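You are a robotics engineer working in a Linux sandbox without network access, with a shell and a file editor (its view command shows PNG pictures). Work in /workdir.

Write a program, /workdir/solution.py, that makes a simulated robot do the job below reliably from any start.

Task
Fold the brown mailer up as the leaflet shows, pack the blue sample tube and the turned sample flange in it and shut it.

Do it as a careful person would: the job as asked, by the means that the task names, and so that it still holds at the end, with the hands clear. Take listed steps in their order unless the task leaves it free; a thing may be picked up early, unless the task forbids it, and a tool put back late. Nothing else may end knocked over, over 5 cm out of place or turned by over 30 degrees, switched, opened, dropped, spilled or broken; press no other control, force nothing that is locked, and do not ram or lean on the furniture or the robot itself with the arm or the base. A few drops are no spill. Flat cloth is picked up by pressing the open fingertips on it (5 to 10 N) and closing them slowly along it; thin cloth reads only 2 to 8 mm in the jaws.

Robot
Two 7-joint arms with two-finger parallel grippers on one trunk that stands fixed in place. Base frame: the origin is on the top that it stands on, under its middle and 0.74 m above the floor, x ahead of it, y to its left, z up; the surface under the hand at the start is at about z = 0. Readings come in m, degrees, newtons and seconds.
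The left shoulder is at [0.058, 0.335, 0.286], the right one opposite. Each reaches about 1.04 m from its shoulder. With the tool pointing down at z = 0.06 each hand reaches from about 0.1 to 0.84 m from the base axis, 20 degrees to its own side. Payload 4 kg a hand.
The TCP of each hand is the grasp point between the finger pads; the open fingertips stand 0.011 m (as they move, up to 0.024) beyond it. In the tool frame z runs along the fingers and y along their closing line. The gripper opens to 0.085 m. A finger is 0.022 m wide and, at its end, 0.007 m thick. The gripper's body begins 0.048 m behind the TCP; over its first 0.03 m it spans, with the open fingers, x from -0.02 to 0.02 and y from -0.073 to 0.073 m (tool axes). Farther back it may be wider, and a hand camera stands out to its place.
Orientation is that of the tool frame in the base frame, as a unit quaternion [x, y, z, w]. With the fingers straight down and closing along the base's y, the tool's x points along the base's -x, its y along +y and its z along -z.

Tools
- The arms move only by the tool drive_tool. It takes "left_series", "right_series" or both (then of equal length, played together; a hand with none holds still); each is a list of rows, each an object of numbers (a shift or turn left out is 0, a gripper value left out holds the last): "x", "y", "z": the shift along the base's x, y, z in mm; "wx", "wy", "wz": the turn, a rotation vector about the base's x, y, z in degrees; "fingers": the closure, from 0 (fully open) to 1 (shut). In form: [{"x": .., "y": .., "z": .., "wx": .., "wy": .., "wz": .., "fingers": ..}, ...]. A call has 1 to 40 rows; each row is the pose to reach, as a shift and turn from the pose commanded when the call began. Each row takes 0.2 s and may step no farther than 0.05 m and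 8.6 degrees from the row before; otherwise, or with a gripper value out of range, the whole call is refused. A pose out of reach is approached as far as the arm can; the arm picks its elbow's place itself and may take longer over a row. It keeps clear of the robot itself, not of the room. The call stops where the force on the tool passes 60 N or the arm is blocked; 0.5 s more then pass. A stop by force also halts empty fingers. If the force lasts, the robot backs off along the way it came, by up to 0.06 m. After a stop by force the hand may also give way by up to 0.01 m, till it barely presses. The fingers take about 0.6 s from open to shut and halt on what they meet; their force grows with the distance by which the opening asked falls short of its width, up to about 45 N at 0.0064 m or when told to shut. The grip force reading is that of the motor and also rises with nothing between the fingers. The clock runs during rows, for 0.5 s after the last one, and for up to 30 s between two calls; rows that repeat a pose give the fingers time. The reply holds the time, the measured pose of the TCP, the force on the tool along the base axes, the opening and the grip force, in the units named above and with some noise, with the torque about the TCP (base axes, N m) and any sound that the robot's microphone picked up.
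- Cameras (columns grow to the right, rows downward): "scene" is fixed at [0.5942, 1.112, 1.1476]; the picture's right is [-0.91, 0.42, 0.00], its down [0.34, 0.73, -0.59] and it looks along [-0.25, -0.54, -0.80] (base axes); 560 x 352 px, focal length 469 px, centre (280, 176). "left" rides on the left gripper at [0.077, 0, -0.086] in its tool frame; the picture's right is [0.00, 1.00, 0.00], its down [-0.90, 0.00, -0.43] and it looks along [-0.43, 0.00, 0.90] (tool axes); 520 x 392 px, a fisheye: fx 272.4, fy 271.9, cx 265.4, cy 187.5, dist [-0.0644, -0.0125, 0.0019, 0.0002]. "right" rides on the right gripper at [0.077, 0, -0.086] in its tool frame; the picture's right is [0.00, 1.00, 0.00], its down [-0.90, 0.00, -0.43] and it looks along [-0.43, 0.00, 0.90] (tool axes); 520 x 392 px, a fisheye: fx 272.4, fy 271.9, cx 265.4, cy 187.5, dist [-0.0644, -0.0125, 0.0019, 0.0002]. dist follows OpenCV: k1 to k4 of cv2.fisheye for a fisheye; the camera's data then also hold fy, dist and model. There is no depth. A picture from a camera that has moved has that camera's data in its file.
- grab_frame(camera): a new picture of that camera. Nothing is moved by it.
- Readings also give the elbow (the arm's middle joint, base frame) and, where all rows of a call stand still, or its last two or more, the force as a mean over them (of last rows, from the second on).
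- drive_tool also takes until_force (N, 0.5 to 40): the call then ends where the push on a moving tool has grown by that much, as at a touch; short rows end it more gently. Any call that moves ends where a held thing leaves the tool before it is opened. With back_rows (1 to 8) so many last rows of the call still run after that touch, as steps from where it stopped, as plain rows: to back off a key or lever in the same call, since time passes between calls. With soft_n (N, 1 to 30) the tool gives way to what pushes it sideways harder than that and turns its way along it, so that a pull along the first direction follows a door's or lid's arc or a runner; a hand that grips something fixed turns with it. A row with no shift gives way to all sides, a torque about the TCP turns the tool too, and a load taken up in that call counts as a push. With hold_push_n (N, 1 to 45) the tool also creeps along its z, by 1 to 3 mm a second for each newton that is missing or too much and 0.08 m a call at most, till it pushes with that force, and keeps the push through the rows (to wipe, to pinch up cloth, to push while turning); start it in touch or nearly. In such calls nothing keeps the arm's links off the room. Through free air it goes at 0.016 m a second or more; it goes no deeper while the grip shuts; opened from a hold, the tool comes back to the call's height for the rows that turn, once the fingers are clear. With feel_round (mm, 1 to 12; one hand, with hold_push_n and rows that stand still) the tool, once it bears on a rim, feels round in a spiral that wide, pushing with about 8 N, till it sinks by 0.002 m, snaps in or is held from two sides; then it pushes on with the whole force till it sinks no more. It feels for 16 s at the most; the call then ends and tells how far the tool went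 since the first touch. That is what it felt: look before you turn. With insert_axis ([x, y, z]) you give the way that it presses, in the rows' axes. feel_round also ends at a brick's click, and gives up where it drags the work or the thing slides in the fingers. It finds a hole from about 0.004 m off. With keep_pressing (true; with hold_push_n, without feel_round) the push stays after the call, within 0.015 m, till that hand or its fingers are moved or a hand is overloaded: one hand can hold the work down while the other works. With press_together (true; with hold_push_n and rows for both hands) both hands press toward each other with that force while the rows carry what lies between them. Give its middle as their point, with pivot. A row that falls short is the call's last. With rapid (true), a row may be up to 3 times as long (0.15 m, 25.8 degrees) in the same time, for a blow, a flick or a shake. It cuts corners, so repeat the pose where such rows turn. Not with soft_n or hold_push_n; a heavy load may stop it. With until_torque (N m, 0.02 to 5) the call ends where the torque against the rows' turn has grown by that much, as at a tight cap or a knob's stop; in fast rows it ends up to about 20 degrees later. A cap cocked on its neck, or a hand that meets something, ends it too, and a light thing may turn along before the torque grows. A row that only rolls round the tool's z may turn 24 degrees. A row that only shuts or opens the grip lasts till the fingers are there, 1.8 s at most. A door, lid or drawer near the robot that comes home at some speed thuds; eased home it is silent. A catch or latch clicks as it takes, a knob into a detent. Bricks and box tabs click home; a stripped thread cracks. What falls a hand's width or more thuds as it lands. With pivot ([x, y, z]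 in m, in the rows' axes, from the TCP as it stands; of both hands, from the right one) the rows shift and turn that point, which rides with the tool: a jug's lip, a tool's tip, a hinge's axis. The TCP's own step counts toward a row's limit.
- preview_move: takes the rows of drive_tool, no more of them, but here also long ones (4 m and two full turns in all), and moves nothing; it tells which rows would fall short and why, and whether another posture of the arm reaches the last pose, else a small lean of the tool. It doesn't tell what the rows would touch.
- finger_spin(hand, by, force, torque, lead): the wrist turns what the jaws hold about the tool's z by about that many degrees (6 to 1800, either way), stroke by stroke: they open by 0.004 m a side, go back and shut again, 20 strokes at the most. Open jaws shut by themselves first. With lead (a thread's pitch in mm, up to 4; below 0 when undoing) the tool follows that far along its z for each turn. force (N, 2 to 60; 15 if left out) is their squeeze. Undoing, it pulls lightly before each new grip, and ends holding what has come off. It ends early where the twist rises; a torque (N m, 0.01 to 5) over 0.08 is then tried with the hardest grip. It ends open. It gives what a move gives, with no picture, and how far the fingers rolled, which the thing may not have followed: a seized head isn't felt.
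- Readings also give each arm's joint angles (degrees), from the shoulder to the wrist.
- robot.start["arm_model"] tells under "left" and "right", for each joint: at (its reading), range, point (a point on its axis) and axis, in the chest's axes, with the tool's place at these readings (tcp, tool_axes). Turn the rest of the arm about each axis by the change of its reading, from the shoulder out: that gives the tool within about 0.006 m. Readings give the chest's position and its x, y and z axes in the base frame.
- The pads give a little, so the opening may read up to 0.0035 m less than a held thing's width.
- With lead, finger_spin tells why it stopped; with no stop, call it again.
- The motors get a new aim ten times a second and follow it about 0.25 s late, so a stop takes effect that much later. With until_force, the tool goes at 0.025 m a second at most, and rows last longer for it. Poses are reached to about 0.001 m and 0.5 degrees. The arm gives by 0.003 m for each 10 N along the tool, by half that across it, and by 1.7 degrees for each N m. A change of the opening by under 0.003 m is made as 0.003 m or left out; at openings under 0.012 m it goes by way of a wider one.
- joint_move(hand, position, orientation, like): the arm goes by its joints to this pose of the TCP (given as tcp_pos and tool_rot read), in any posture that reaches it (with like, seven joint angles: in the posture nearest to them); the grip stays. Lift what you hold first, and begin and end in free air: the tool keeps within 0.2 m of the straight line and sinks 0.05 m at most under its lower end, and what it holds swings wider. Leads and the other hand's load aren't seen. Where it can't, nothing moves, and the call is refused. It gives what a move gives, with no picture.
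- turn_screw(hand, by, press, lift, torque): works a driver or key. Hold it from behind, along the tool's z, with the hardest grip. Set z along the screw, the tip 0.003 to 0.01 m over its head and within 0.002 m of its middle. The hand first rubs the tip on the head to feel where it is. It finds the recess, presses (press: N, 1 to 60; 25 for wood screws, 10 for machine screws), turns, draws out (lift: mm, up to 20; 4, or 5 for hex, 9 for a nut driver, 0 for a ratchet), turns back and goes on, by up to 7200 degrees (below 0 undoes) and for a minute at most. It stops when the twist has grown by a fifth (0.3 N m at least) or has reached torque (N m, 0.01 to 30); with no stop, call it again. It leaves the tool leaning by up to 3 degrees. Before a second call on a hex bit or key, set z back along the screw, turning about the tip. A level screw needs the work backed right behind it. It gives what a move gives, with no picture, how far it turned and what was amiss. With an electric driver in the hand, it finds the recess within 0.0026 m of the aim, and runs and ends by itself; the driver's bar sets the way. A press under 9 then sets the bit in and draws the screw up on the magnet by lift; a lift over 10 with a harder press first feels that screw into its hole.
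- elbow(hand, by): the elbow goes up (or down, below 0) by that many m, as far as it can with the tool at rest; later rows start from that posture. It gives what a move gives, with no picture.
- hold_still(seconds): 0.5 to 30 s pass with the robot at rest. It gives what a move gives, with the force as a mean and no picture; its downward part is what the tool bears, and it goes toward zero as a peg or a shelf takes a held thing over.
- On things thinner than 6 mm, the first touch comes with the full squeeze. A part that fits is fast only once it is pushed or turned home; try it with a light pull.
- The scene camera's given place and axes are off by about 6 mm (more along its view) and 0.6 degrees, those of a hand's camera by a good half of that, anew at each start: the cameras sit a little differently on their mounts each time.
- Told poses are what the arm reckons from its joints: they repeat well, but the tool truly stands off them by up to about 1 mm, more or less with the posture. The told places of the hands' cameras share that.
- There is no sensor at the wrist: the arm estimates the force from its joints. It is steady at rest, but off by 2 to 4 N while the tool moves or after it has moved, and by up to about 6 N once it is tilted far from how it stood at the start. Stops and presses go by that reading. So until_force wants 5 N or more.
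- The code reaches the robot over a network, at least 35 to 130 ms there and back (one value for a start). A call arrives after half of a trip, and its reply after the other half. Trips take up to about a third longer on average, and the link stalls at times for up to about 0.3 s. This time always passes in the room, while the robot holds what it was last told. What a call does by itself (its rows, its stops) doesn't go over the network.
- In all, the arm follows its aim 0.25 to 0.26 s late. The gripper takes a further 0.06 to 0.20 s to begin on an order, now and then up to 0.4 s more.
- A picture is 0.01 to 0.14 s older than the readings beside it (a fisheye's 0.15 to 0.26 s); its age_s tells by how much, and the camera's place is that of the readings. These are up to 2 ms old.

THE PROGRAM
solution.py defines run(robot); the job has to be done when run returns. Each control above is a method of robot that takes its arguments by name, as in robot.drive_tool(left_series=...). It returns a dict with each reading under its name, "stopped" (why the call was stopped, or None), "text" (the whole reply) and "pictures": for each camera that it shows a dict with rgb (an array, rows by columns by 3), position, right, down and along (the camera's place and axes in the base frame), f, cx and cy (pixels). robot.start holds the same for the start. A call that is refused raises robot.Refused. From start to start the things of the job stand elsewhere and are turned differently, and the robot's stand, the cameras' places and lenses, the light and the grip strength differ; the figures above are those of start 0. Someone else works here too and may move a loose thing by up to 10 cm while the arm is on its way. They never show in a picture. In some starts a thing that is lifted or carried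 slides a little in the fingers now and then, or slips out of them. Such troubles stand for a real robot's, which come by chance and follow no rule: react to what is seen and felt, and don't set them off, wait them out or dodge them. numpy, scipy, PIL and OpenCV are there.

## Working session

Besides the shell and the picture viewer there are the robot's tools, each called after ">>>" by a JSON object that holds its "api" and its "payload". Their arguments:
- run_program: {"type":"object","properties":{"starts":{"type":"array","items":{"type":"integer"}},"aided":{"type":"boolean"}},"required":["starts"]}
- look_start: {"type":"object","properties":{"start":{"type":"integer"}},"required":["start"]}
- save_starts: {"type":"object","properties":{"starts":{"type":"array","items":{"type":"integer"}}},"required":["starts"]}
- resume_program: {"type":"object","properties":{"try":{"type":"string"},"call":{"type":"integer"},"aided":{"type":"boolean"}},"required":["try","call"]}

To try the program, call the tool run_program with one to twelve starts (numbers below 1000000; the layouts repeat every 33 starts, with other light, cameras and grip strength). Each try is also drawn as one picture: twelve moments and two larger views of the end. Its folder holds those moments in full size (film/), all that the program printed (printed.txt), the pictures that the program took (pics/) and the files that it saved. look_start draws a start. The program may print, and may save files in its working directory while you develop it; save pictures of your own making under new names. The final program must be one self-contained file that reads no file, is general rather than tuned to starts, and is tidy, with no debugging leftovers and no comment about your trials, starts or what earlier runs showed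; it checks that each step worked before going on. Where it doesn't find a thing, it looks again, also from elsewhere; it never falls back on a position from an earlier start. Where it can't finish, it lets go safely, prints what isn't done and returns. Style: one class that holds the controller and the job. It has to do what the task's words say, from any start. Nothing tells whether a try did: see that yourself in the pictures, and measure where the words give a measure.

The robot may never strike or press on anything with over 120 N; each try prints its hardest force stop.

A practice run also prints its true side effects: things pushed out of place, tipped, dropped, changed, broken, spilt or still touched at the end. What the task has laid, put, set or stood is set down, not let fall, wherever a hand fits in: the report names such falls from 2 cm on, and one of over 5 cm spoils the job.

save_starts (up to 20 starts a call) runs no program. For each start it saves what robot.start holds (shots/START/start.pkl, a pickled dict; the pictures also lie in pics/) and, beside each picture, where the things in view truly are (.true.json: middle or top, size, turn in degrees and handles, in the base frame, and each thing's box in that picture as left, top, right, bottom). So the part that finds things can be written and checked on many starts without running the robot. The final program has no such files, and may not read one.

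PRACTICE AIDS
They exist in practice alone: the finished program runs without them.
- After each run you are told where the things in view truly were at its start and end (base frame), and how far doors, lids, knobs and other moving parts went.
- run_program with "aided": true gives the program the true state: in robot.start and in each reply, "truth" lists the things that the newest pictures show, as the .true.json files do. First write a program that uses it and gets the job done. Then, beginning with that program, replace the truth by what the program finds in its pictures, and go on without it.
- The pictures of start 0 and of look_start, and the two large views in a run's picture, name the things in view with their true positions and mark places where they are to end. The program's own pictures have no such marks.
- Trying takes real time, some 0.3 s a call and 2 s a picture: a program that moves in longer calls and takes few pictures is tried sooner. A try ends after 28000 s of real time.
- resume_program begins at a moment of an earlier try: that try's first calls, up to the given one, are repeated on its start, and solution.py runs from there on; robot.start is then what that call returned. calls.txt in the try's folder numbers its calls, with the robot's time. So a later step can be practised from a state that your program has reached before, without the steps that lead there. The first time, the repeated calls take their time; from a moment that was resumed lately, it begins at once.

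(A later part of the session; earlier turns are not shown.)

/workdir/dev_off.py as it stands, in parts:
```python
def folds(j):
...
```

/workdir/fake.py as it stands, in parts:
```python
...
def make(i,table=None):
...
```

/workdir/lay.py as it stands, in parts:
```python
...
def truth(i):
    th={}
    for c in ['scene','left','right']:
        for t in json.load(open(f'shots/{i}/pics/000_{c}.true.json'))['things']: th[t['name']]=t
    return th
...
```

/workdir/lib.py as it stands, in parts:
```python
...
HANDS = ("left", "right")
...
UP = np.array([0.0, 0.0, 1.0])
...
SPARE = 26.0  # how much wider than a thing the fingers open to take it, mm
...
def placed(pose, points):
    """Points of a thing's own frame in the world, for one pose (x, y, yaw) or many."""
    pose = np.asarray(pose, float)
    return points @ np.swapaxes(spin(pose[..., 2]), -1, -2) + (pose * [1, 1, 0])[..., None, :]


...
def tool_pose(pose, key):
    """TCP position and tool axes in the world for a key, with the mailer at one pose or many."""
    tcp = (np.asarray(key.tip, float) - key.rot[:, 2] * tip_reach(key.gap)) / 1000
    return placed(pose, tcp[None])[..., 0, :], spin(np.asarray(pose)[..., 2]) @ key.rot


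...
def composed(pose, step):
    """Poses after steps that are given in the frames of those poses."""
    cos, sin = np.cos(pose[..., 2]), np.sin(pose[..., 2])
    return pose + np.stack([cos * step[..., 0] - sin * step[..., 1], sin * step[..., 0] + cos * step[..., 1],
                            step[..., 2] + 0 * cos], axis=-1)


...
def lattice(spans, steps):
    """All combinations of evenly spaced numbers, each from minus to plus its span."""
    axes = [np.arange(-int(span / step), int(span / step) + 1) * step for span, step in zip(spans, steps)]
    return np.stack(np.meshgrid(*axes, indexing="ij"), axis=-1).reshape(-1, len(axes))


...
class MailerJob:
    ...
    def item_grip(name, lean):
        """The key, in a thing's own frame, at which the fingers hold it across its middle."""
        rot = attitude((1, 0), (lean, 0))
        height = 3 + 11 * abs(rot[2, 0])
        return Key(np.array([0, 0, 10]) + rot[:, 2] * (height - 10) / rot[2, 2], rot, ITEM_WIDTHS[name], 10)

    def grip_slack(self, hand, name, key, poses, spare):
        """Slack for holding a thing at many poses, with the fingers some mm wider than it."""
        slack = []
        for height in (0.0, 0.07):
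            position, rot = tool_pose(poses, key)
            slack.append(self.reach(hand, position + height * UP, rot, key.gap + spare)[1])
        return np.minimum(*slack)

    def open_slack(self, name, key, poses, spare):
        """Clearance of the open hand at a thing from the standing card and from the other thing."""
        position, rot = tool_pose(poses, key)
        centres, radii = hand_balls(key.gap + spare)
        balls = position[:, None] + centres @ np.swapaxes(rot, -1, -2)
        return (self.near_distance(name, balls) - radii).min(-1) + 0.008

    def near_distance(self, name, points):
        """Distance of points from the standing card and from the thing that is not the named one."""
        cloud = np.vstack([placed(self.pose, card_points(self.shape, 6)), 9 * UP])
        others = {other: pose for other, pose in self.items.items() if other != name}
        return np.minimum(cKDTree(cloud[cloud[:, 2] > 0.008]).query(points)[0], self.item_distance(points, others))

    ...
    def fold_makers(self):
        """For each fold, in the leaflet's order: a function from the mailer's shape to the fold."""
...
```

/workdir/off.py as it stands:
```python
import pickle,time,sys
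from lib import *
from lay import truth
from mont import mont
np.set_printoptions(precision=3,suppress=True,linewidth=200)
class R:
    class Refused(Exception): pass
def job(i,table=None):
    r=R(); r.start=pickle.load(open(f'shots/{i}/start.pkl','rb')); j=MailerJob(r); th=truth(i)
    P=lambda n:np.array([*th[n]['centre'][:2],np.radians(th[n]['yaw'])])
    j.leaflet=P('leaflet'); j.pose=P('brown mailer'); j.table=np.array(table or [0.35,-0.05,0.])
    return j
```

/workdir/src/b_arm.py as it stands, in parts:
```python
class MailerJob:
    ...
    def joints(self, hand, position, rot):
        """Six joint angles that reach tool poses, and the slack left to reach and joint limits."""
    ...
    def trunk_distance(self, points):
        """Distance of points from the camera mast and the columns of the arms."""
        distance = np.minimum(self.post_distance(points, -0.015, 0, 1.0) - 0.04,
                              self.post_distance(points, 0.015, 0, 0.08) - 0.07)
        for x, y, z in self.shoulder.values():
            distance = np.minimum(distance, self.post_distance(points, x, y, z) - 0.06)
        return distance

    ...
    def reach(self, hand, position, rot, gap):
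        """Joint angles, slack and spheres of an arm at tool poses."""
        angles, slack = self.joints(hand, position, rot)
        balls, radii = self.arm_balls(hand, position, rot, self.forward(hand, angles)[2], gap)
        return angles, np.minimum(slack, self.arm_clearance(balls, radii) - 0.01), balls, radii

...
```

```bash
cd /workdir && tail -12 /tmp/b.txt | head -5; grep -B3 -m1 Trouble /tmp/a.txt; cat > t14.py <<'EOF'
from fake import *
j=make(25); folds=[]
for m in j.fold_makers(): folds.append(m(folds[-1].shapes[-1] if folds else {}))
j.shape=folds[-1].shapes[0]; print(j.shape); j.pose=np.array([0.4,0.3,0.])
name='flange'
st=j.items[name]+np.outer(np.radians(np.arange(0,360,20)),UP); print(j.items[name])
for lean in (0,12,25,-25,40,-40):
    key=j.item_grip(name,lean)
    print(lean,[j.grip_slack(h,name,key,st,SPARE).max().round(3) for h in HANDS])
for tube in ((0.028,0,35),(0.028,0,-35)):
  j.items['tube']=composed(j.pose,np.array(tube)*[1,1,np.pi/180])
  pl=lattice((0.032,0.024,0),(0.004,0.004,1)); pl=np.vstack([pl+np.pi/2*UP,pl-np.pi/2*UP]); T=composed(j.pose,pl)
  room=j.near_distance(name,placed(T,0.01*UP[None]))[:,0]-0.027
  for lean in (0,12,-12,25):
    r=j.open_slack(name,j.item_grip(name,lean),T,8); k=np.minimum(r,room).argmax(); print(tube,lean,pl[k],r[k].round(4),room[k].round(4))
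  print('tube',[j.open_slack('tube',j.item_grip('tube',l),j.items['tube']+np.array([[0,0,0],[0,0,np.pi]]),8) for l in (0,12,-12)])
EOF
python t14.py
```

```text
t700 c214 BACK OFF
Trouble: no hand can take the flange to the mailer.
t702 c221 BACK OFF
Trouble: no hand can take the flange to the mailer.
t703 c228 BACK OFF
t704 c122 wing- right slack 0.033
t748 c126 tuck flap right slack 0.036
t791 c126 set tube left [-0. -0. -1.] [ 0.386 -0.221  0.087] in -28,0,0 35
Trouble: no hand can take the flange to the mailer.
{'front': 88, 'back': 88, 'lid': -38, 'tuck': 58, 'front ear+': 90, 'front ear-': 90, 'back ear+': 90, 'back ear-': 90, 'outer-': 90, 'top-': 90, 'inner-': 90, 'outer+': 90, 'top+': 90, 'inner+': 90, 'wing+': 86, 'wing-': 86}
[0.022 0.238 0.855]
0 [np.float64(-0.513), np.float64(-0.067)]
12 [np.float64(-0.217), np.float64(-0.037)]
25 [np.float64(-0.035), np.float64(-0.011)]
-25 [np.float64(-0.035), np.float64(-0.011)]
40 [np.float64(-0.007), np.float64(-0.007)]
-40 [np.float64(-0.024), np.float64(-0.007)]
(0.028, 0, 35) 0 [-0.032  0.02  -1.571] 0.0098 0.0108
(0.028, 0, 35) 12 [-0.032  0.02  -1.571] 0.0095 0.0108
(0.028, 0, 35) -12 [-0.032  0.02   1.571] 0.0095 0.0108
(0.028, 0, 35) 25 [-0.032  0.02  -1.571] 0.0096 0.0108
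tube [array([-0.01 ,  0.022]), array([-0.004,  0.017]), array([0.017, 0.014])]
(0.028, 0, -35) 0 [-0.032 -0.02   1.571] 0.0096 0.0108
(0.028, 0, -35) 12 [-0.032 -0.02  -1.571] 0.0095 0.0108
(0.028, 0, -35) -12 [-0.032 -0.02  -1.571] 0.0097 0.0108
(0.028, 0, -35) 25 [-0.032 -0.016 -1.571] 0.0072 0.0075
tube [array([0.022, 0.022]), array([0.017, 0.014]), array([0.014, 0.017])]
```

```bash
cd /workdir && cat > t15.py <<'EOF'
from fake import *
for i in range(33):
    th=truth(i); j=make(i); out=[]
    for name,n in (('tube','blue sample tube'),('flange','turned sample flange')):
        if n not in th: out.append('-'); continue
        st=j.items[name]+np.outer(np.radians(np.arange(0,360,180 if name=='tube' else 10)),UP); best=(-9,)
        for lean in (0,12,-12,25,-25,40,-40,50,-50,60):
            key=j.item_grip(name,lean)
            for h in HANDS:
                s=j.grip_slack(h,name,key,st,SPARE); k=s.argmax()
                if min(s[k],0.03)>best[0]+0.002:
                    p,R=tool_pose(st[k],key); a,js=j.joints(h,p,R); _,_,b,r=j.reach(h,p,R,key.gap+SPARE); t=j.trunk_distance(b[:-3])-r[:-3]
                    best=(min(s[k],0.03),h,lean,'joint %.3f trunk %.3f ball %d'%(js,t.min(),t.argmin()),np.degrees(a).round())
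        out.append('ok' if best[0]>0.02 else (j.items[name][:2],round(float(best[0]),3),*best[1:]))
    print(i,*out)
EOF
python t15.py | grep -v 'ok ok'
```

```text
13 ok (array([ 0.003, -0.095]), -0.008, 'left', 50, 'joint 0.092 trunk 0.002 ball 13', array([-80.,  69.,  63., -23.,  93., -22.]))
17 ok (array([ 0.009, -0.243]), -0.004, 'right', 40, 'joint 0.033 trunk 0.006 ball 16', array([ 82.,  46., 138.,  19.,  36.,  -2.]))
18 ok -
25 ok (array([0.022, 0.238]), -0.0, 'left', 40, 'joint 0.036 trunk 0.010 ball 4', array([-77.,  46., 137., -17.,  37.,   2.]))
26 ok (array([ 0.027, -0.228]), 0.01, 'left', -40, 'joint 0.019 trunk 0.020 ball 4', array([ -79.,   48.,  120., -128.,   31.,  164.]))
28 ok (array([0.   , 0.175]), 0.015, 'right', 40, 'joint 0.145 trunk 0.025 ball 3', array([72., 53., 99., 57., 50., 38.]))
32 ok (array([-0.005,  0.22 ]), 0.013, 'left', 60, 'joint 0.108 trunk 0.023 ball 4', array([-64.,  61., 124., -23.,  56.,   2.]))
```

```bash
cd /workdir && ls && wc -l src/*.py
```

```text
base.py
build.py
cam.py
dev.py
dev_off.py
draw.py
e.py
fake.py
job.py
kin.py
lay.py
lib.py
mont.py
off.py
p1.py
p2.py
p3.py
p4.py
p5.py
p6.py
pics
prof
rec.py
runs
shots
solution.py
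src
start0
sub.py
t0.py
t1.py
t10.py
t11.py
t12.py
t13.py
t14.py
t15.py
t2.py
t3.py
t4.py
t5.py
t6.py
t7.py
t8.py
t9.py
tables.json
tbl.py
v
x.py
   306 src/a_head.py
   363 src/b_arm.py
   237 src/c_fold.py
   106 src/d_do.py
   365 src/e_plan.py
   156 src/f_items.py
   155 src/g_see.py
    69 src/h_find.py
    88 src/i_fit.py
    48 src/j_job.py
  1893 total
```

```bash
cd /workdir && cat src/a_head.py src/b_arm.py
```

```text
"""Fold a roll-end mailer from its flat blank, pack a tube and a flange in it and shut it.

World lengths are in metres. Everything about the mailer is in millimetres in its own frame:
the origin is on the table under the middle of its floor, x runs along the front wall and
y points to the lid. Angles are in degrees unless they are joint angles.
"""
import re
from collections import namedtuple
from functools import cache, partial

import cv2
import numpy as np
from scipy import ndimage, optimize, sparse
from scipy.sparse.csgraph import dijkstra
from scipy.spatial import cKDTree
from scipy.spatial.transform import Rotation

HANDS = ("left", "right")
OTHER = {"left": "right", "right": "left"}
UP = np.array([0.0, 0.0, 1.0])
GAZE = np.array([0.0, -0.26, 0.966])  # middle of what the fingers leave free of a picture, in the camera's axes
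OPEN = 85.0  # widest gap of the fingers, mm
CARD = 3.0  # thickness of the card, mm
ITEM_SIZES = {"tube": (0.045, 0.013), "flange": (0.0, 0.027)}  # half length of the core, and radius round it
ITEM_WIDTHS = {"tube": 19.0, "flange": 52.0}  # mm
SPARE = 26.0  # how much wider than a thing the fingers open to take it, mm
GRID, GRID_STEP = (25, 45, 36), 0.03  # mailer poses that the planner weighs: depth, length, turn
TABLE_CELLS = np.moveaxis(np.mgrid[-50:51, -80:81, 0:1][..., 0], 0, -1) / 100  # a map of the table, in its frame
REGRIP = 25.0  # cost of one more grip or push, in seconds
ITEM_COST = 50.0  # cost of putting a thing aside
FOLDED = {"front": 90, "back": 90, "lid": 90, "tuck": 90, **{
    name + mark: 90 for name in ("front ear", "back ear", "outer", "top", "inner", "wing") for mark in "+-"}}
LOCKED = {side: {"front": 88, "back": 88, **{name + mark: 90 for name in ("front ear", "back ear", "outer", "top", "inner")}}
          for side, mark in ((1, "+"), (-1, "-"))}

# A fingertip pose in the mailer's frame. pace is in mm per row, then is what follows on arrival.
Key = namedtuple("Key", "tip rot gap pace then give", defaults=(0.0, 20.0, None, None))
# One two-handed fold: alternative lists of keys for the working hand, the mailer's shapes on the
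# way, where the other hand may hold it and how hard, and the least angles that creases must keep.
Fold = namedtuple("Fold", "name strokes shapes holds force least brace", defaults=((0, 0),))
# Over the grid of poses: a fold's slack and the slack for moving the mailer before it; the
# footprints of the fold and of the mailer before it.
Stage = namedtuple("Stage", "slack free busy covered")
# A move of the flat blank: a hand, its key and the direction in which it pushes an edge (None if it
# rubs on top); the poses of the blank on the way, and those with which the key goes.
Push = namedtuple("Push", "hand key inward way track")
Policy = namedtuple("Policy", "here moved onward")


class Failed(Exception):
    """A step did not work."""


def mirrored(points):
    return [(-x, y) for x, y in reversed(points)]


def blank_panels():
    """name: (parent, point on the crease, crease axis, outline on the flat blank)."""
    notch = [(10 * np.cos(a), -121.5 + 10 * np.sin(a)) for a in np.linspace(np.pi, 0, 5)]
    tuck = [(86.5, 236.4), (86.5, 271), (85, 278), (81.5, 284.5), (74.5, 290), (65, 292.5)]
    panels = {
        "floor": (None, (0, 0), (1, 0), [(-103.2, -59), (103.2, -59), (103.2, 59), (-103.2, 59)]),
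        "front": ("floor", (0, -59), (-1, 0),
                  [(-100, -59), (-100, -121.5)] + notch + [(100, -121.5), (100, -59)]),
        "back": ("floor", (0, 59), (1, 0), [(-100, 59), (100, 59), (100, 122), (-100, 122)]),
        "lid": ("back", (0, 122), (1, 0), [(-92, 122), (92, 122), (92, 236.4), (-92, 236.4)]),
        "tuck": ("lid", (0, 236.4), (1, 0), tuck + mirrored(tuck)),
    }
    ear = [(100, 61.7), (150.5, 61.7), (154.5, 65.5), (154.5, 103), (129.5, 117.3), (100, 119)]
    tab = [(233, 19), (235, 20), (235, 41), (233, 42), (233, 53), (173.1, 55.2)]
    inner = [(x, -y) for x, y in reversed(tab)] + tab
    wing = [(92, 124), (100, 125.5), (109.5, 129.7), (118, 136), (128.5, 147), (137, 158), (145.3, 172),
            (145.3, 210.5), (92, 229.5)]
    for side, mark in ((1, "+"), (-1, "-")):
        for name, parent, crease, outline in (
                ("front ear", "front", 100, [(x, -y) for x, y in reversed(ear)]),
                ("back ear", "back", 100, ear),
                ("outer", "floor", 103.2, [(103.2, -59), (166.3, -59), (166.3, 59), (103.2, 59)]),
                ("top", "outer" + mark, 166.3, [(166.3, -55.2), (173.1, -55.2), (173.1, 55.2), (166.3, 55.2)]),
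                ("inner", "top" + mark, 173.1, inner),
                ("wing", "lid", 92, wing)):
            panels[name + mark] = (parent, (side * crease, 0), (0, -side),
                                   outline if side > 0 else mirrored(outline))
    return {name: (parent, np.array([*point, CARD / 2]), np.array([*axis, 0.0]), np.array(outline, float))
            for name, (parent, point, axis, outline) in panels.items()}


PANELS = blank_panels()


def unit(vector):
    vector = np.asarray(vector, float)
    return vector / np.linalg.norm(vector, axis=-1, keepdims=True)


def turn(axis, degrees):
    return Rotation.from_rotvec(np.asarray(axis, float) * np.radians(degrees)).as_matrix()


def spin(angle, first=0, second=1):
    """Rotation matrices that turn one coordinate axis toward another by angles in radians."""
    angle = np.asarray(angle, float)
    rot = np.zeros(angle.shape + (3, 3)) + np.eye(3)
    rot[..., first, first] = rot[..., second, second] = np.cos(angle)
    rot[..., second, first] = np.sin(angle)
    rot[..., first, second] = -np.sin(angle)
    return rot


def wrap(angle):
    return (angle + np.pi) % (2 * np.pi) - np.pi


def heading(degrees):
    return np.array([np.cos(np.radians(degrees)), np.sin(np.radians(degrees))])


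def attitude(camera, lean=(0, 0)):
    """Tool axes with the fingers down, the camera to one side and the wrist leaning toward x and y."""
    along = -unit([*np.tan(np.radians(lean)), 1.0])
    side = np.array([*camera, 0.0])
    side = unit(side - along * (side @ along))
    return np.column_stack([side, np.cross(along, side), along])


def tip_reach(gap):
    """How far the fingertips stand beyond the TCP at a gap, both in mm."""
    return np.sqrt(57.5 ** 2 - (np.asarray(gap) / 2 - 5.7) ** 2) - 33.0


def panel_frames(shape):
    """Rotation and shift that take each panel from the flat blank to a shape (crease angles by name)."""
    frames = {None: (np.eye(3), np.zeros(3))}
    for name, (parent, point, axis, _) in PANELS.items():
        rot, shift = frames[parent]
        bend = turn(axis, shape.get(name, 0.0))
        frames[name] = (rot @ bend, shift + rot @ (point - bend @ point))
    return frames


def rim_points(outline, spacing):
    """Evenly spaced points round an outline, and its outward normals there."""
    points, normals = [], []
    for start, end in zip(outline, np.roll(outline, -1, axis=0)):
        count = max(1, round(np.linalg.norm(end - start) / spacing))
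        points.append(start + np.outer((np.arange(count) + 0.5) / count, end - start))
        normals.append(np.tile(unit([end[1] - start[1], start[0] - end[0]]), (count, 1)))
    return np.vstack(points), np.vstack(normals)


RIMS = {name: np.array([np.pad(rim_points(panel[3], 5)[0], ((0, 0), (0, 1)), constant_values=height) for height in (0, CARD)])
        for name, panel in PANELS.items()}  # points round each panel on its two faces
RIM_ENDS = np.cumsum([rim.shape[1] for rim in RIMS.values()])
RIM_NEXT, RIM_LAST = (np.concatenate([np.roll(part, shift) for part in np.split(np.arange(RIM_ENDS[-1]), RIM_ENDS[:-1])])
                      for shift in (-1, 1))
RIM_NORMALS = np.vstack([rim_points(panel[3], 5)[1] for panel in PANELS.values()])
RIM_SMOOTH = (RIM_NORMALS[RIM_NEXT] * RIM_NORMALS[RIM_LAST]).sum(-1) > 0.8


@cache
def panel_points(name, spacing, filled):
    """Points on the rim of a panel of the flat blank and, if filled, all over it."""
    outline = PANELS[name][3]
    flat = np.vstack([outline, rim_points(outline, spacing)[0]])
    if filled:
        low, high = outline.min(0), outline.max(0)
        grid = np.mgrid[low[0]:high[0]:spacing, low[1]:high[1]:spacing].reshape(2, -1).T
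        contour = outline.astype(np.float32)
        flat = np.vstack([flat] + [p for p in grid if cv2.pointPolygonTest(contour, tuple(p), False) > 0])
    return np.column_stack([flat, np.full(len(flat), CARD / 2)])


def card_points(shape, spacing, filled=True):
    """Points on the mailer in a shape, in its own frame, in metres."""
    frames = panel_frames(shape)
    cloud = np.vstack([panel_points(name, spacing, filled) @ frames[name][0].T + frames[name][1] for name in PANELS])
    return cloud[np.unique(np.round(cloud / (0.6 * spacing)), axis=0, return_index=True)[1]] / 1000


def hand_balls(gap):
    """Spheres that cover a hand: centres in the tool frame and radii, in metres."""
    tip = float(tip_reach(gap))
    balls = [(0, side * y, z, r) for side in (1, -1) for y, z, r in (
        (gap / 2 + 4, tip - 10, 11), (gap / 2 + 7, tip - 29, 14), (gap / 2 + 14, tip - 49, 19),
        (42 + gap / 8, -62, 21))]
    balls += [(0, 0, -80, 36), (0, 0, -115, 42), (0, 0, -160, 44), (0, 0, -210, 45), (0, 0, -260, 46),
              (0, 0, -309, 56), (76, 0, -102, 27), (52, 24, -176, 28), (52, -24, -176, 28)]
    balls = np.array(balls) / 1000
    return balls[:, :3], balls[:, 3]


def placed(pose, points):
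    """Points of a thing's own frame in the world, for one pose (x, y, yaw) or many."""
    pose = np.asarray(pose, float)
    return points @ np.swapaxes(spin(pose[..., 2]), -1, -2) + (pose * [1, 1, 0])[..., None, :]


def local(pose, points):
    """World points in the frame of a thing at a pose (x, y, yaw)."""
    return (points - np.array([pose[0], pose[1], 0.0])) @ spin(pose[2])


def tool_pose(pose, key):
    """TCP position and tool axes in the world for a key, with the mailer at one pose or many."""
    tcp = (np.asarray(key.tip, float) - key.rot[:, 2] * tip_reach(key.gap)) / 1000
    return placed(pose, tcp[None])[..., 0, :], spin(np.asarray(pose)[..., 2]) @ key.rot


def ball_gap(first, first_radii, second, second_radii):
    """Least distance between two sets of spheres."""
    square = ((first ** 2).sum(-1)[..., :, None] + (second ** 2).sum(-1)[..., None, :]
              - 2 * first @ np.swapaxes(second, -1, -2))
    return (np.sqrt(np.maximum(square, 0)) - first_radii[:, None] - second_radii).min((-1, -2))


def duration(turns):
    """Roughly the seconds that an arm needs for turns of its six joints."""
    return (np.abs(turns) * [2.2, 2.2, 2.2, 1.7, 1.7, 1.7]).max(-1)


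def composed(pose, step):
    """Poses after steps that are given in the frames of those poses."""
    cos, sin = np.cos(pose[..., 2]), np.sin(pose[..., 2])
    return pose + np.stack([cos * step[..., 0] - sin * step[..., 1], sin * step[..., 0] + cos * step[..., 1],
                            step[..., 2] + 0 * cos], axis=-1)


def between(first, second, spacing=0.012):
    """Poses of the mailer on the straight way from one pose to another."""
    step = np.r_[second[:2] - first[:2], wrap(second[2] - first[2])]
    return first + np.outer(np.linspace(0, 1, 2 + int(np.linalg.norm(step * [1, 1, 0.25]) / spacing)), step)


def key_balls(key):
    """The spheres of a hand at a key, in the mailer's frame."""
    position, rot = tool_pose(np.zeros(3), key)
    centres, radii = hand_balls(key.gap)
    return position + centres @ rot.T, radii


def raised(key, height):
    """The key lifted so that the lowest corner of the fingertips is at a height over it."""
    return key._replace(tip=np.asarray(key.tip) + (height + 11 * abs(key.rot[2, 0])) * UP)


def withdrawn(key, distance):
    """The key drawn back along the fingers."""
    return key._replace(tip=np.asarray(key.tip) - distance * key.rot[:, 2], pace=20.0, then=None)


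def told_place(picture):
    """Position and axes (right, down, along) of a picture's camera."""
    return np.array(picture["position"], float), np.column_stack([picture[axis] for axis in ("right", "down", "along")])


def project(picture, points):
    """Pixel positions of world points in a picture."""
    x, y, z = np.moveaxis((points - picture["position"]) @ picture["axes"], -1, 0)
    radius = np.hypot(x, y) + 1e-9
    angle = np.minimum(np.arctan2(radius, z), 1.4)
    if picture.get("model") == "fisheye":
        spread = angle * np.polyval([*picture["dist"][::-1], 1], angle ** 2)
    else:
        spread = np.tan(angle)
    return np.stack([picture["cx"] + picture["f"] * spread * x / radius,
                     picture["cy"] + picture.get("fy", picture["f"]) * spread * y / radius], axis=-1)


def rays(picture, stride):
    """Directions, in the camera's axes, of the middles of square blocks of pixels."""
    rows, columns = np.indices(np.array(picture["rgb"].shape[:2]) // stride) * stride + (stride - 1) / 2
    x, y = (columns - picture["cx"]) / picture["f"], (rows - picture["cy"]) / picture.get("fy", picture["f"])
    if picture.get("model") != "fisheye":
        return unit(np.dstack([x, y, np.ones_like(x)]))
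    spread, angles = np.hypot(x, y) + 1e-9, np.linspace(0, 1.45, 60)
    angle = np.interp(spread, angles * np.polyval([*picture["dist"][::-1], 1], angles ** 2), angles)
    return np.dstack([np.sin(angle) * x / spread, np.sin(angle) * y / spread, np.cos(angle)])


def hidden(origin, directions, centres, radii):
    """Which rays from an origin meet any of some spheres that do not hold the origin."""
    offsets = centres - origin[..., None, :]
    square = (offsets ** 2).sum(-1) - radii ** 2
    return (directions @ np.swapaxes(offsets, -1, -2) > np.sqrt(np.where(square > 0, square, np.inf))[..., None, :]).any(-1)


def sampled(image, pixels):
    """Values of an image between its pixels, zero outside it."""
    return ndimage.map_coordinates(image, np.moveaxis(pixels[..., ::-1], -1, 0), order=1)


def lattice(spans, steps):
    """All combinations of evenly spaced numbers, each from minus to plus its span."""
    axes = [np.arange(-int(span / step), int(span / step) + 1) * step for span, step in zip(spans, steps)]
    return np.stack(np.meshgrid(*axes, indexing="ij"), axis=-1).reshape(-1, len(axes))


def box_rim(half_x, half_y, height, spacing):
    """Points round a level rectangle."""
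    flat = rim_points(np.array([(-1, -1), (1, -1), (1, 1), (-1, 1)]) * [half_x, half_y], spacing)[0]
    return np.column_stack([flat, np.full(len(flat), height)])


def circle(radius, height, count=24):
    return np.array([(*(radius * heading(angle)), height) for angle in np.arange(count) * 360 / count])
class MailerJob:
    """The controller of the two arms and the job that they do."""

    def __init__(self, robot):
        self.robot = robot
        self.reading = robot.start
        self.random = np.random.default_rng(0)
        self.aim = {hand: self.measured(hand) for hand in HANDS}
        self.gap = {hand: OPEN for hand in HANDS}
< truncated lines 316-405 >
...int)]
        return np.minimum.reduce([distance, 0.39 - x, np.maximum(0.33 - x, height - 0.1),
                                  np.hypot(small, np.maximum(height - 0.075, 0)) - 0.01])

    @staticmethod
    def post_distance(points, x, y, height):
        return np.sqrt((points[..., 0] - x) ** 2 + (points[..., 1] - y) ** 2
                       + np.maximum(points[..., 2] - height, 0) ** 2)

    def trunk_distance(self, points):
        """Distance of points from the camera mast and the columns of the arms."""
        distance = np.minimum(self.post_distance(points, -0.015, 0, 1.0) - 0.04,
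                              self.post_distance(points, 0.015, 0, 0.08) - 0.07)
        for x, y, z in self.shoulder.values():
            distance = np.minimum(distance, self.post_distance(points, x, y, z) - 0.06)
        return distance

    def item_distance(self, points, items=None):
        """Distance of points from the things to pack."""
        distance = np.ones(points.shape[:-1])
        for name, pose in (self.items if items is None else items).items():
            half, radius = ITEM_SIZES[name]
            x, y, z = np.moveaxis(local(pose, points), -1, 0)
            distance = np.minimum(distance, np.sqrt(np.maximum(np.abs(x) - half, 0) ** 2 + y ** 2
                                                    + np.maximum(z - 0.01, 0) ** 2) - radius)
        return distance

    def table_margin(self, points):
        """How far points lie inside the table's edges."""
        return ([0.4, 0.7] - np.abs(local(self.table, points)[..., :2])).min(-1)

    def arm_clearance(self, balls, radii):
        """Clearance of an arm's spheres from the room and the trunk."""
        return np.minimum((self.room_distance(balls) - radii).min(-1),
                          (self.trunk_distance(balls[..., :-3, :]) - radii[:-3]).min(-1))

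    def reach(self, hand, position, rot, gap):
        """Joint angles, slack and spheres of an arm at tool poses."""
        angles, slack = self.joints(hand, position, rot)
        balls, radii = self.arm_balls(hand, position, rot, self.forward(hand, angles)[2], gap)
        return angles, np.minimum(slack, self.arm_clearance(balls, radii) - 0.01), balls, radii

    # ---- Motion

    def call(self, control, **arguments):
        try:
            self.reading = getattr(self.robot, control)(**arguments)
        except self.robot.Refused as refusal:
            raise Failed(f"the robot refused a move ({refusal})") from refusal
        self.sounds += [line for line in self.reading["text"].splitlines() if "click" in line.lower()]
        return self.reading

    def drive(self, ways, **options):
        """Lead hands through lists of (position, axes, gap, metres per row); False if stopped short."""
        rows = {hand: [] for hand in ways}
        last = {hand: (*self.aim[hand], self.gap[hand]) for hand in ways}
        for goals in zip(*ways.values()):
            turns = [Rotation.from_matrix(goal[1] @ last[hand][1].T).as_rotvec()
                     for hand, goal in zip(ways, goals)]
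            count = max(max(np.linalg.norm(goal[0] - last[hand][0]) / goal[3], np.linalg.norm(rotvec) / 0.145,
                            abs(goal[2] - last[hand][2]) / (2000 * goal[3]))
                        for hand, goal, rotvec in zip(ways, goals, turns))
            count = max(1, int(np.ceil(count - 1e-6)))
            for hand, (position, rot, gap, _), rotvec in zip(ways, goals, turns):
                start, start_rot, start_gap = last[hand]
                for share in np.arange(1, count + 1) / count:
                    rows[hand].append((start + (position - start) * share,
                                       Rotation.from_rotvec(rotvec * share).as_matrix() @ start_rot,
                                       start_gap + (gap - start_gap) * share))
                last[hand] = (position, rot, gap)
        while any(rows.values()):
            size = min(self.chunk_size(hand, rows[hand]) for hand in rows)
            stop = self.call("drive_tool", **options, **{
                hand + "_series": [self.row(hand, *goal) for goal in rows[hand][:size]] for hand in rows})["stopped"]
            if stop:
                rows = {hand: rows.get(hand, [(*self.aim[hand], self.gap[hand])] * max(map(len, rows.values())))
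                        for hand in {*rows, self.holder} - {None}}
                self.aim = {hand: self.measured(hand) for hand in HANDS}
                if "left the tool" not in stop or self.load is not None:
                    return False
                size = min(int(re.search(r"\d+", stop).group()), len(rows[next(iter(ways))]) - 1)
                self.gap.update({hand: rows[hand][size][2] for hand in rows})
                return self.drive({hand: [(*goal, 0.049) for goal in rows[hand][size:]] for hand in rows}, **options)
            for hand in rows:
                self.aim[hand], self.gap[hand] = rows[hand][:size][-1][:2], rows[hand][:size][-1][2]
            rows = {hand: rows[hand][size:] for hand in rows}
        return True

    def chunk_size(self, hand, rows):
        """How many rows fit in one call; their turn from its start must stay short of a half turn."""
        for index, (_, rot, _) in enumerate(rows[:40]):
            if np.trace(rot @ self.aim[hand][1].T) < -0.9:
                return index
        return 40

    def row(self, hand, position, rot, gap):
        shift = (position - self.aim[hand][0]) * 1000
        rotvec = Rotation.from_matrix(rot @ self.aim[hand][1].T).as_rotvec(degrees=True)
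        values = [*shift, *rotvec, np.clip(1 - gap / OPEN, 0, 1)]
        return dict(zip(("x", "y", "z", "wx", "wy", "wz", "fingers"), map(float, values)))

    def opening(self, hand):
        return self.reading[hand + "_opening"] * 1000

    def force(self, hand):
        return np.array(self.reading[hand + "_wrist_force"], float)

    def move(self, hand, position=None, rot=None, gap=None, pace=0.04, **options):
        goal = (self.aim[hand][0] if position is None else position, self.aim[hand][1] if rot is None else rot,
                self.gap[hand] if gap is None else gap, pace)
        return self.drive({hand: [goal]}, **options)

    def settle(self, hand):
        """In free air: take up any difference between where the hand is and where it was sent."""
        position, rot = self.aim[hand]
        for _ in range(3):
            found, found_rot = self.measured(hand)
            if np.linalg.norm(found - position) < 0.002 and np.trace(found_rot @ rot.T) > 2.9995:
                return
            self.aim[hand] = (found, found_rot)
            self.move(hand, position, rot)
        self.aim[hand] = self.measured(hand)
        raise Failed(f"the {hand} hand does not get where it is sent")

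    def straighten(self, hand):
        """In free air: bring an elbow that has swung sideways back over the line from shoulder to wrist."""
        angles = self.joints(hand, *self.aim[hand])[0]
        if np.linalg.norm(self.forward(hand, angles)[2] - self.reading[hand + "_elbow"]) > 0.04:
            self.call("elbow", hand=hand, by=0.3)
        if abs(self.reading[hand + "_joint angles"][2]) > 50 and self.aim[hand][0][2] > 0.2:
            pan, lift, bend, twist, flex, roll = np.degrees(angles)
            side = 1 if hand == "left" else -1
            self.call("joint_move", hand=hand, position=list(map(float, self.aim[hand][0])),
                      orientation=list(map(float, Rotation.from_matrix(self.aim[hand][1]).as_quat())),
                      like=list(map(float, (-side * pan, lift, 0, bend, side * twist, flex, side * roll))))

    def free_space(self, hand, gap):
        """A function that gives the clearance of an arm at joint angles from everything around it.

        Till the table has been surveyed, the hand stays above the height of what may stand on it.
        """
        card = cKDTree(placed(self.pose, card_points(self.shape, 12))) if self.pose is not None else None
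        other = self.present_balls(OTHER[hand])

        def clearance(angles):
            position, rot, elbow = self.forward(hand, angles)
            balls, radii = self.arm_balls(hand, position, rot, elbow, gap)
            if self.load is not None and self.load[0] == hand:
                balls = np.concatenate([position[:, None] + self.load[1] @ np.swapaxes(rot, -1, -2), balls], axis=1)
                radii = np.r_[self.load[2], radii]
            near = np.minimum(self.item_distance(balls), balls[..., 2])
            if card is None:
                near[:, :9] -= 0.28
            else:
                near = np.minimum(near, card.query(balls, distance_upper_bound=0.15)[0])
            return np.minimum.reduce([(near - radii).min(-1), self.arm_clearance(balls, radii) - 0.005,
                                      ball_gap(balls, radii, *other) - 0.015,
                                      self.joint_slack(hand, angles) + 0.02])
        return clearance

    def route(self, hand, goal, clearance):
        """A list of joint angles that leads to a goal with room to spare, or None."""
        start = self.posture(hand)
        ends = np.array([start, goal])
        allowed = np.minimum(clearance(ends) - 0.002, 0.02)
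        weight = np.array([0.6, 0.6, 0.5, 0.3, 0.35, 0.1])

        def passable(first, second):
            count = 2 + int(np.abs((second - first) * weight).sum() / 0.012)
            angles = np.linspace(first, second, count)
            away = np.abs((angles[:, None] - ends) * weight).sum(-1)
            return (clearance(angles) >= np.minimum((allowed + 0.1 * away).min(-1), 0.02)).all()

        def lifted(angles, height):
            position, rot, _ = self.forward(hand, angles)
            return angles + wrap(self.joints(hand, position + height * UP, rot)[0] - angles)

        paths = [np.array([start, lifted(start, a), lifted(goal, b), goal])
                 for a in (0, 0.05, 0.12, 0.2, 0.3) for b in (0, 0.05, 0.12, 0.2, 0.3)]
        for path in sorted(paths, key=lambda path: duration(np.diff(path, axis=0)).sum()):
            if all(passable(a, b) for a, b in zip(path, path[1:])):
                return path
        trees = [([start], [0]), ([goal], [0])]
        for attempt in range(900):
            aim = start + (goal - start) * self.random.uniform() + self.random.normal(size=6) * [.7, .4, .4, .5, .5, .7]
            tips = {}
            for side in (attempt % 2, 1 - attempt % 2):
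                nodes, parents = trees[side]
                distance = np.abs((np.array(nodes) - aim) * weight).sum(-1)
                parent = distance.argmin()
                if not tips:
                    aim = nodes[parent] + (aim - nodes[parent]) * min(1, 0.15 / distance[parent])
                if not passable(nodes[parent], aim):
                    break
                nodes.append(aim)
                parents.append(parent)
                tips[side] = [len(nodes) - 1]
                while tips[side][-1]:
                    tips[side].append(parents[tips[side][-1]])
            if len(tips) == 2:
                nodes = [trees[0][0][i] for i in tips[0][::-1]] + [trees[1][0][i] for i in tips[1][1:]]
                path = [0]
                while path[-1] < len(nodes) - 1:
                    path.append(next(i for i in range(len(nodes) - 1, path[-1], -1)
                                     if i == path[-1] + 1 or passable(nodes[path[-1]], nodes[i])))
                return np.array(nodes)[path]
        return None

    def travel(self, hand, position, rot, gap=None, insist=True):
        """Bring a hand through free air to a pose, moving the other one aside if it is free and in the way."""
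        gap = self.gap[hand] if gap is None else gap
        goal = self.joints(hand, position, rot)[0]
        path = self.route(hand, goal, self.free_space(hand, max(gap, self.gap[hand])))
        if path is None and insist and self.holder is None:
            self.park(OTHER[hand], self.reach(hand, position, rot, gap)[2:], wide=True)
            path = self.route(hand, goal, self.free_space(hand, max(gap, self.gap[hand])))
        if path is None:
            raise Failed(f"no free way for the {hand} hand")
        way, last = [], self.aim[hand]
        angles = np.vstack([np.linspace(a, b, 2 + int(np.abs(b - a).max() / 0.01))[1:]
                            for a, b in zip(path, path[1:])])
        poses = list(zip(*self.forward(hand, angles)[:2]))
        for this, following in zip(poses, poses[1:]):
            if np.linalg.norm(following[0] - last[0]) > 0.045 or np.trace(following[1] @ last[1].T) < 2.98:
                way.append((*this, gap, 0.049))
                last = this
        way.append((position, rot, gap, 0.049))
        for part in np.array_split(np.arange(len(way)), 1 + len(way) // 22):
            if not self.drive({hand: way[part[0]:part[-1] + 1]}):
                raise Failed(f"the {hand} hand met something on its way")
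            self.straighten(hand)
        self.settle(hand)

    def travel_to_best(self, hand, positions, rots, costs, gap=None):
        """Bring a hand to the cheapest of some poses to which there is a free way."""
        gap = self.gap[hand] if gap is None else gap
        clearance = self.free_space(hand, max(gap, self.gap[hand]))
        for index in np.argsort(costs)[:4]:
            if np.isfinite(costs[index]) and self.route(
                    hand, self.joints(hand, positions[index], rots[index])[0], clearance) is not None:
                self.travel(hand, positions[index], rots[index], gap, insist=False)
                return True
        return False

    def travel_costs(self, hand, positions, rots):
        """Seconds to each of some poses; endless where a pose is out of reach or cramped."""
        angles, slack = self.joints(hand, positions, rots)
        good = np.flatnonzero(slack > 0.02)
        good = good[self.free_space(hand, OPEN)(angles[good]) > 0.03]
        costs = np.full(len(angles), np.inf)
        costs[good] = duration(angles[good] - self.posture(hand))
        return costs

    def park(self, hand, avoid, wide=False):
        """Take a hand up and out of the way of some spheres; if wide, far over to its own side."""
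        pan, radius, height, roll = (lattice((2.4, 0.06, 0.06, 2), (0.2, 0.06, 0.06, 0.5)) + [0, 0.34, 0.33, 0]).T
        positions = self.shoulder[hand] * [1, 1, 0] + radius[:, None] * spin(pan)[..., 0] + height[:, None] * UP
        rots = spin(pan - roll) @ attitude((1, 0))
        balls, radii = self.reach(hand, positions, rots, self.gap[hand])[2:]
        distance, nearest = cKDTree(avoid[0]).query(balls)
        room = (distance - radii - avoid[1][nearest]).min(-1)
        costs = (self.travel_costs(hand, positions, rots) + 60 * np.maximum(0.12 - room, 0)
                 + (8 if wide else 1) * np.abs(pan - (1 if hand == "left" else -1)))
        if not self.travel_to_best(hand, positions, rots, costs):
            raise Failed(f"the {hand} hand cannot get out of the way")
```

```bash
cd /workdir && sed -n 1,105p src/b_arm.py
```

```text
class MailerJob:
    """The controller of the two arms and the job that they do."""

    def __init__(self, robot):
        self.robot = robot
        self.reading = robot.start
        self.random = np.random.default_rng(0)
        self.aim = {hand: self.measured(hand) for hand in HANDS}
        self.gap = {hand: OPEN for hand in HANDS}
        self.shoulder, self.links, self.eye = {}, {}, {}
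        for hand in HANDS:
            model = robot.start["arm_model"][hand]
            points = np.array(model["point"] + [model["tcp"]]) + robot.start["chest position"]
            self.shoulder[hand] = np.array([points[0, 0], points[0, 1], points[1, 2]])
            self.links[hand] = np.linalg.norm(np.diff(points[1::2], axis=0), axis=1)
            (position, rot), (place, axes) = self.aim[hand], told_place(robot.start["pictures"][hand])
            self.eye[hand] = ((place - position) @ rot, rot.T @ axes)  # the hand's camera in the tool frame
        self.table = None  # pose of the table top
        self.leaflet = None  # pose of the leaflet's stand
        self.clutter = np.ones(TABLE_CELLS.shape[:2])  # over the table: distance from things that are not of the job
        self.items = {}  # poses of the things to pack that still lie on the table
        self.pose = None  # pose of the mailer
        self.shape = dict.fromkeys(FOLDED, 0.0)  # its crease angles
        self.holder = None  # the hand that holds the mailer
        self.load = None  # the hand that carries a thing, and the thing's spheres in its tool frame
        self.sounds = []
        self.hold_lists = {}
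        self.casts = {}  # each camera's tint of the grey mat
        self.mounts = {camera: np.zeros(6) for camera in (*HANDS, "scene")}  # how each sits off its told place

    # ---- Arm model: the elbow stays above the line from shoulder to wrist.

    def measured(self, hand):
        return (np.array(self.reading[hand + "_tcp_pos"], float),
                Rotation.from_quat(self.reading[hand + "_tool_rot"]).as_matrix())

    def joints(self, hand, position, rot):
        """Six joint angles that reach tool poses, and the slack left to reach and joint limits."""
        upper, fore, tool = self.links[hand]
        wrist = position - tool * rot[..., 2] - self.shoulder[hand]
        distance = np.linalg.norm(wrist, axis=-1)
        pan = np.arctan2(wrist[..., 1], wrist[..., 0])
        bend = np.arccos(np.clip((distance ** 2 - upper ** 2 - fore ** 2) / (2 * upper * fore), -1, 1))
        lift = (np.arccos(wrist[..., 2] / distance)
                - np.arctan2(fore * np.sin(bend), upper + fore * np.cos(bend)))
        rest = np.swapaxes(spin(pan) @ spin(lift + bend, 2, 0), -1, -2) @ (rot * [-1, -1, 1])
        angles = np.stack([pan, lift, bend, np.arctan2(rest[..., 1, 2], rest[..., 0, 2]),
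                           np.arccos(np.clip(rest[..., 2, 2], -1, 1)),
                           np.arctan2(rest[..., 2, 1], -rest[..., 2, 0])], axis=-1)
        return angles, np.minimum(self.joint_slack(hand, angles), np.minimum(distance - 0.25, 0.722 - distance))

    def posture(self, hand):
        """The joint angles at which an arm stands."""
        angles = self.joints(hand, *self.aim[hand])[0]
        roll = np.radians(self.reading[hand + "_joint angles"][6]) * (1 if hand == "left" else -1)
        return np.r_[angles[:5], roll + wrap(angles[5] - roll)]

    def joint_slack(self, hand, angles):
        """Distance from the joints' limits; the wrist also keeps in front of the mast and off the shoulder's axis."""
        least, most = (-100, 150) if hand == "left" else (-150, 100)
        low, high = np.radians([[least, -40, 10, -140, 14, -170], [most, 100, 146, 140, 113, 170]])
        radius = np.sin(np.cumsum(angles[..., 1:3], axis=-1)) @ self.links[hand][:2]
        return np.minimum((np.minimum(angles - low, high - angles) * [0.3, 0.3, 1.0, 0.3, 0.3, 0.2]).min(-1),
                          radius - 0.2)

    def forward(self, hand, angles):
        """TCP position, tool axes and elbow for six joint angles."""
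        upper, fore, tool = self.links[hand]
        pan, lift, bend, twist, flex, roll = np.moveaxis(angles, -1, 0)
        elbow = self.shoulder[hand] + upper * (spin(pan) @ spin(lift, 2, 0))[..., 2]
        forearm = spin(pan) @ spin(lift + bend, 2, 0)
        rot = forearm @ spin(twist) @ spin(flex, 2, 0) @ spin(roll) * [-1, -1, 1]
        return elbow + fore * forearm[..., 2] + tool * rot[..., 2], rot, elbow

    def arm_balls(self, hand, position, rot, elbow, gap):
        """Spheres that cover the hand, the forearm and the upper arm."""
        centres, radii = hand_balls(gap)
        wrist = position - self.links[hand][2] * rot[..., 2]
        limbs = [wrist + (elbow - wrist) * share for share in (0.25, 0.5, 0.75, 1.0)]
        limbs += [elbow + (self.shoulder[hand] - elbow) * share for share in (0.2, 0.4, 0.6)]
        return (np.concatenate([position[..., None, :] + centres @ np.swapaxes(rot, -1, -2),
                                np.stack(limbs, axis=-2)], axis=-2),
                np.r_[radii, 0.05, 0.05, 0.055, 0.07, 0.055, 0.055, 0.055])

    def present_balls(self, hand):
        return self.arm_balls(hand, *self.measured(hand), np.array(self.reading[hand + "_elbow"]), self.gap[hand])

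    # ---- Room model

    def room_distance(self, points):
        """Distance of points from the leaflet, the window and rail behind the table, and small things."""
        along, depth, height = np.moveaxis(local(self.leaflet, points), -1, 0)
        profile = np.maximum(np.maximum(0.453 * height - 0.891 * (depth + 0.0965), height - 0.265),
                             0.976 * (depth - 0.0965) + 0.216 * height)
        beyond = np.abs(along) - 0.21
        distance = (np.hypot(np.maximum(profile, 0), np.maximum(beyond, 0))
                    + np.minimum(np.maximum(profile, beyond), 0))
        x, y, _ = np.moveaxis(local(self.table, points), -1, 0)
        small = self.clutter[np.clip(x * 100 + 50.5, 0, 100).astype(int), np.clip(y * 100 + 80.5, 0, 160).astype(int)]
        return np.minimum.reduce([distance, 0.39 - x, np.maximum(0.33 - x, height - 0.1),
                                  np.hypot(small, np.maximum(height - 0.075, 0)) - 0.01])

    @staticmethod
    def post_distance(points, x, y, height):
        return np.sqrt((points[..., 0] - x) ** 2 + (points[..., 1] - y) ** 2
```

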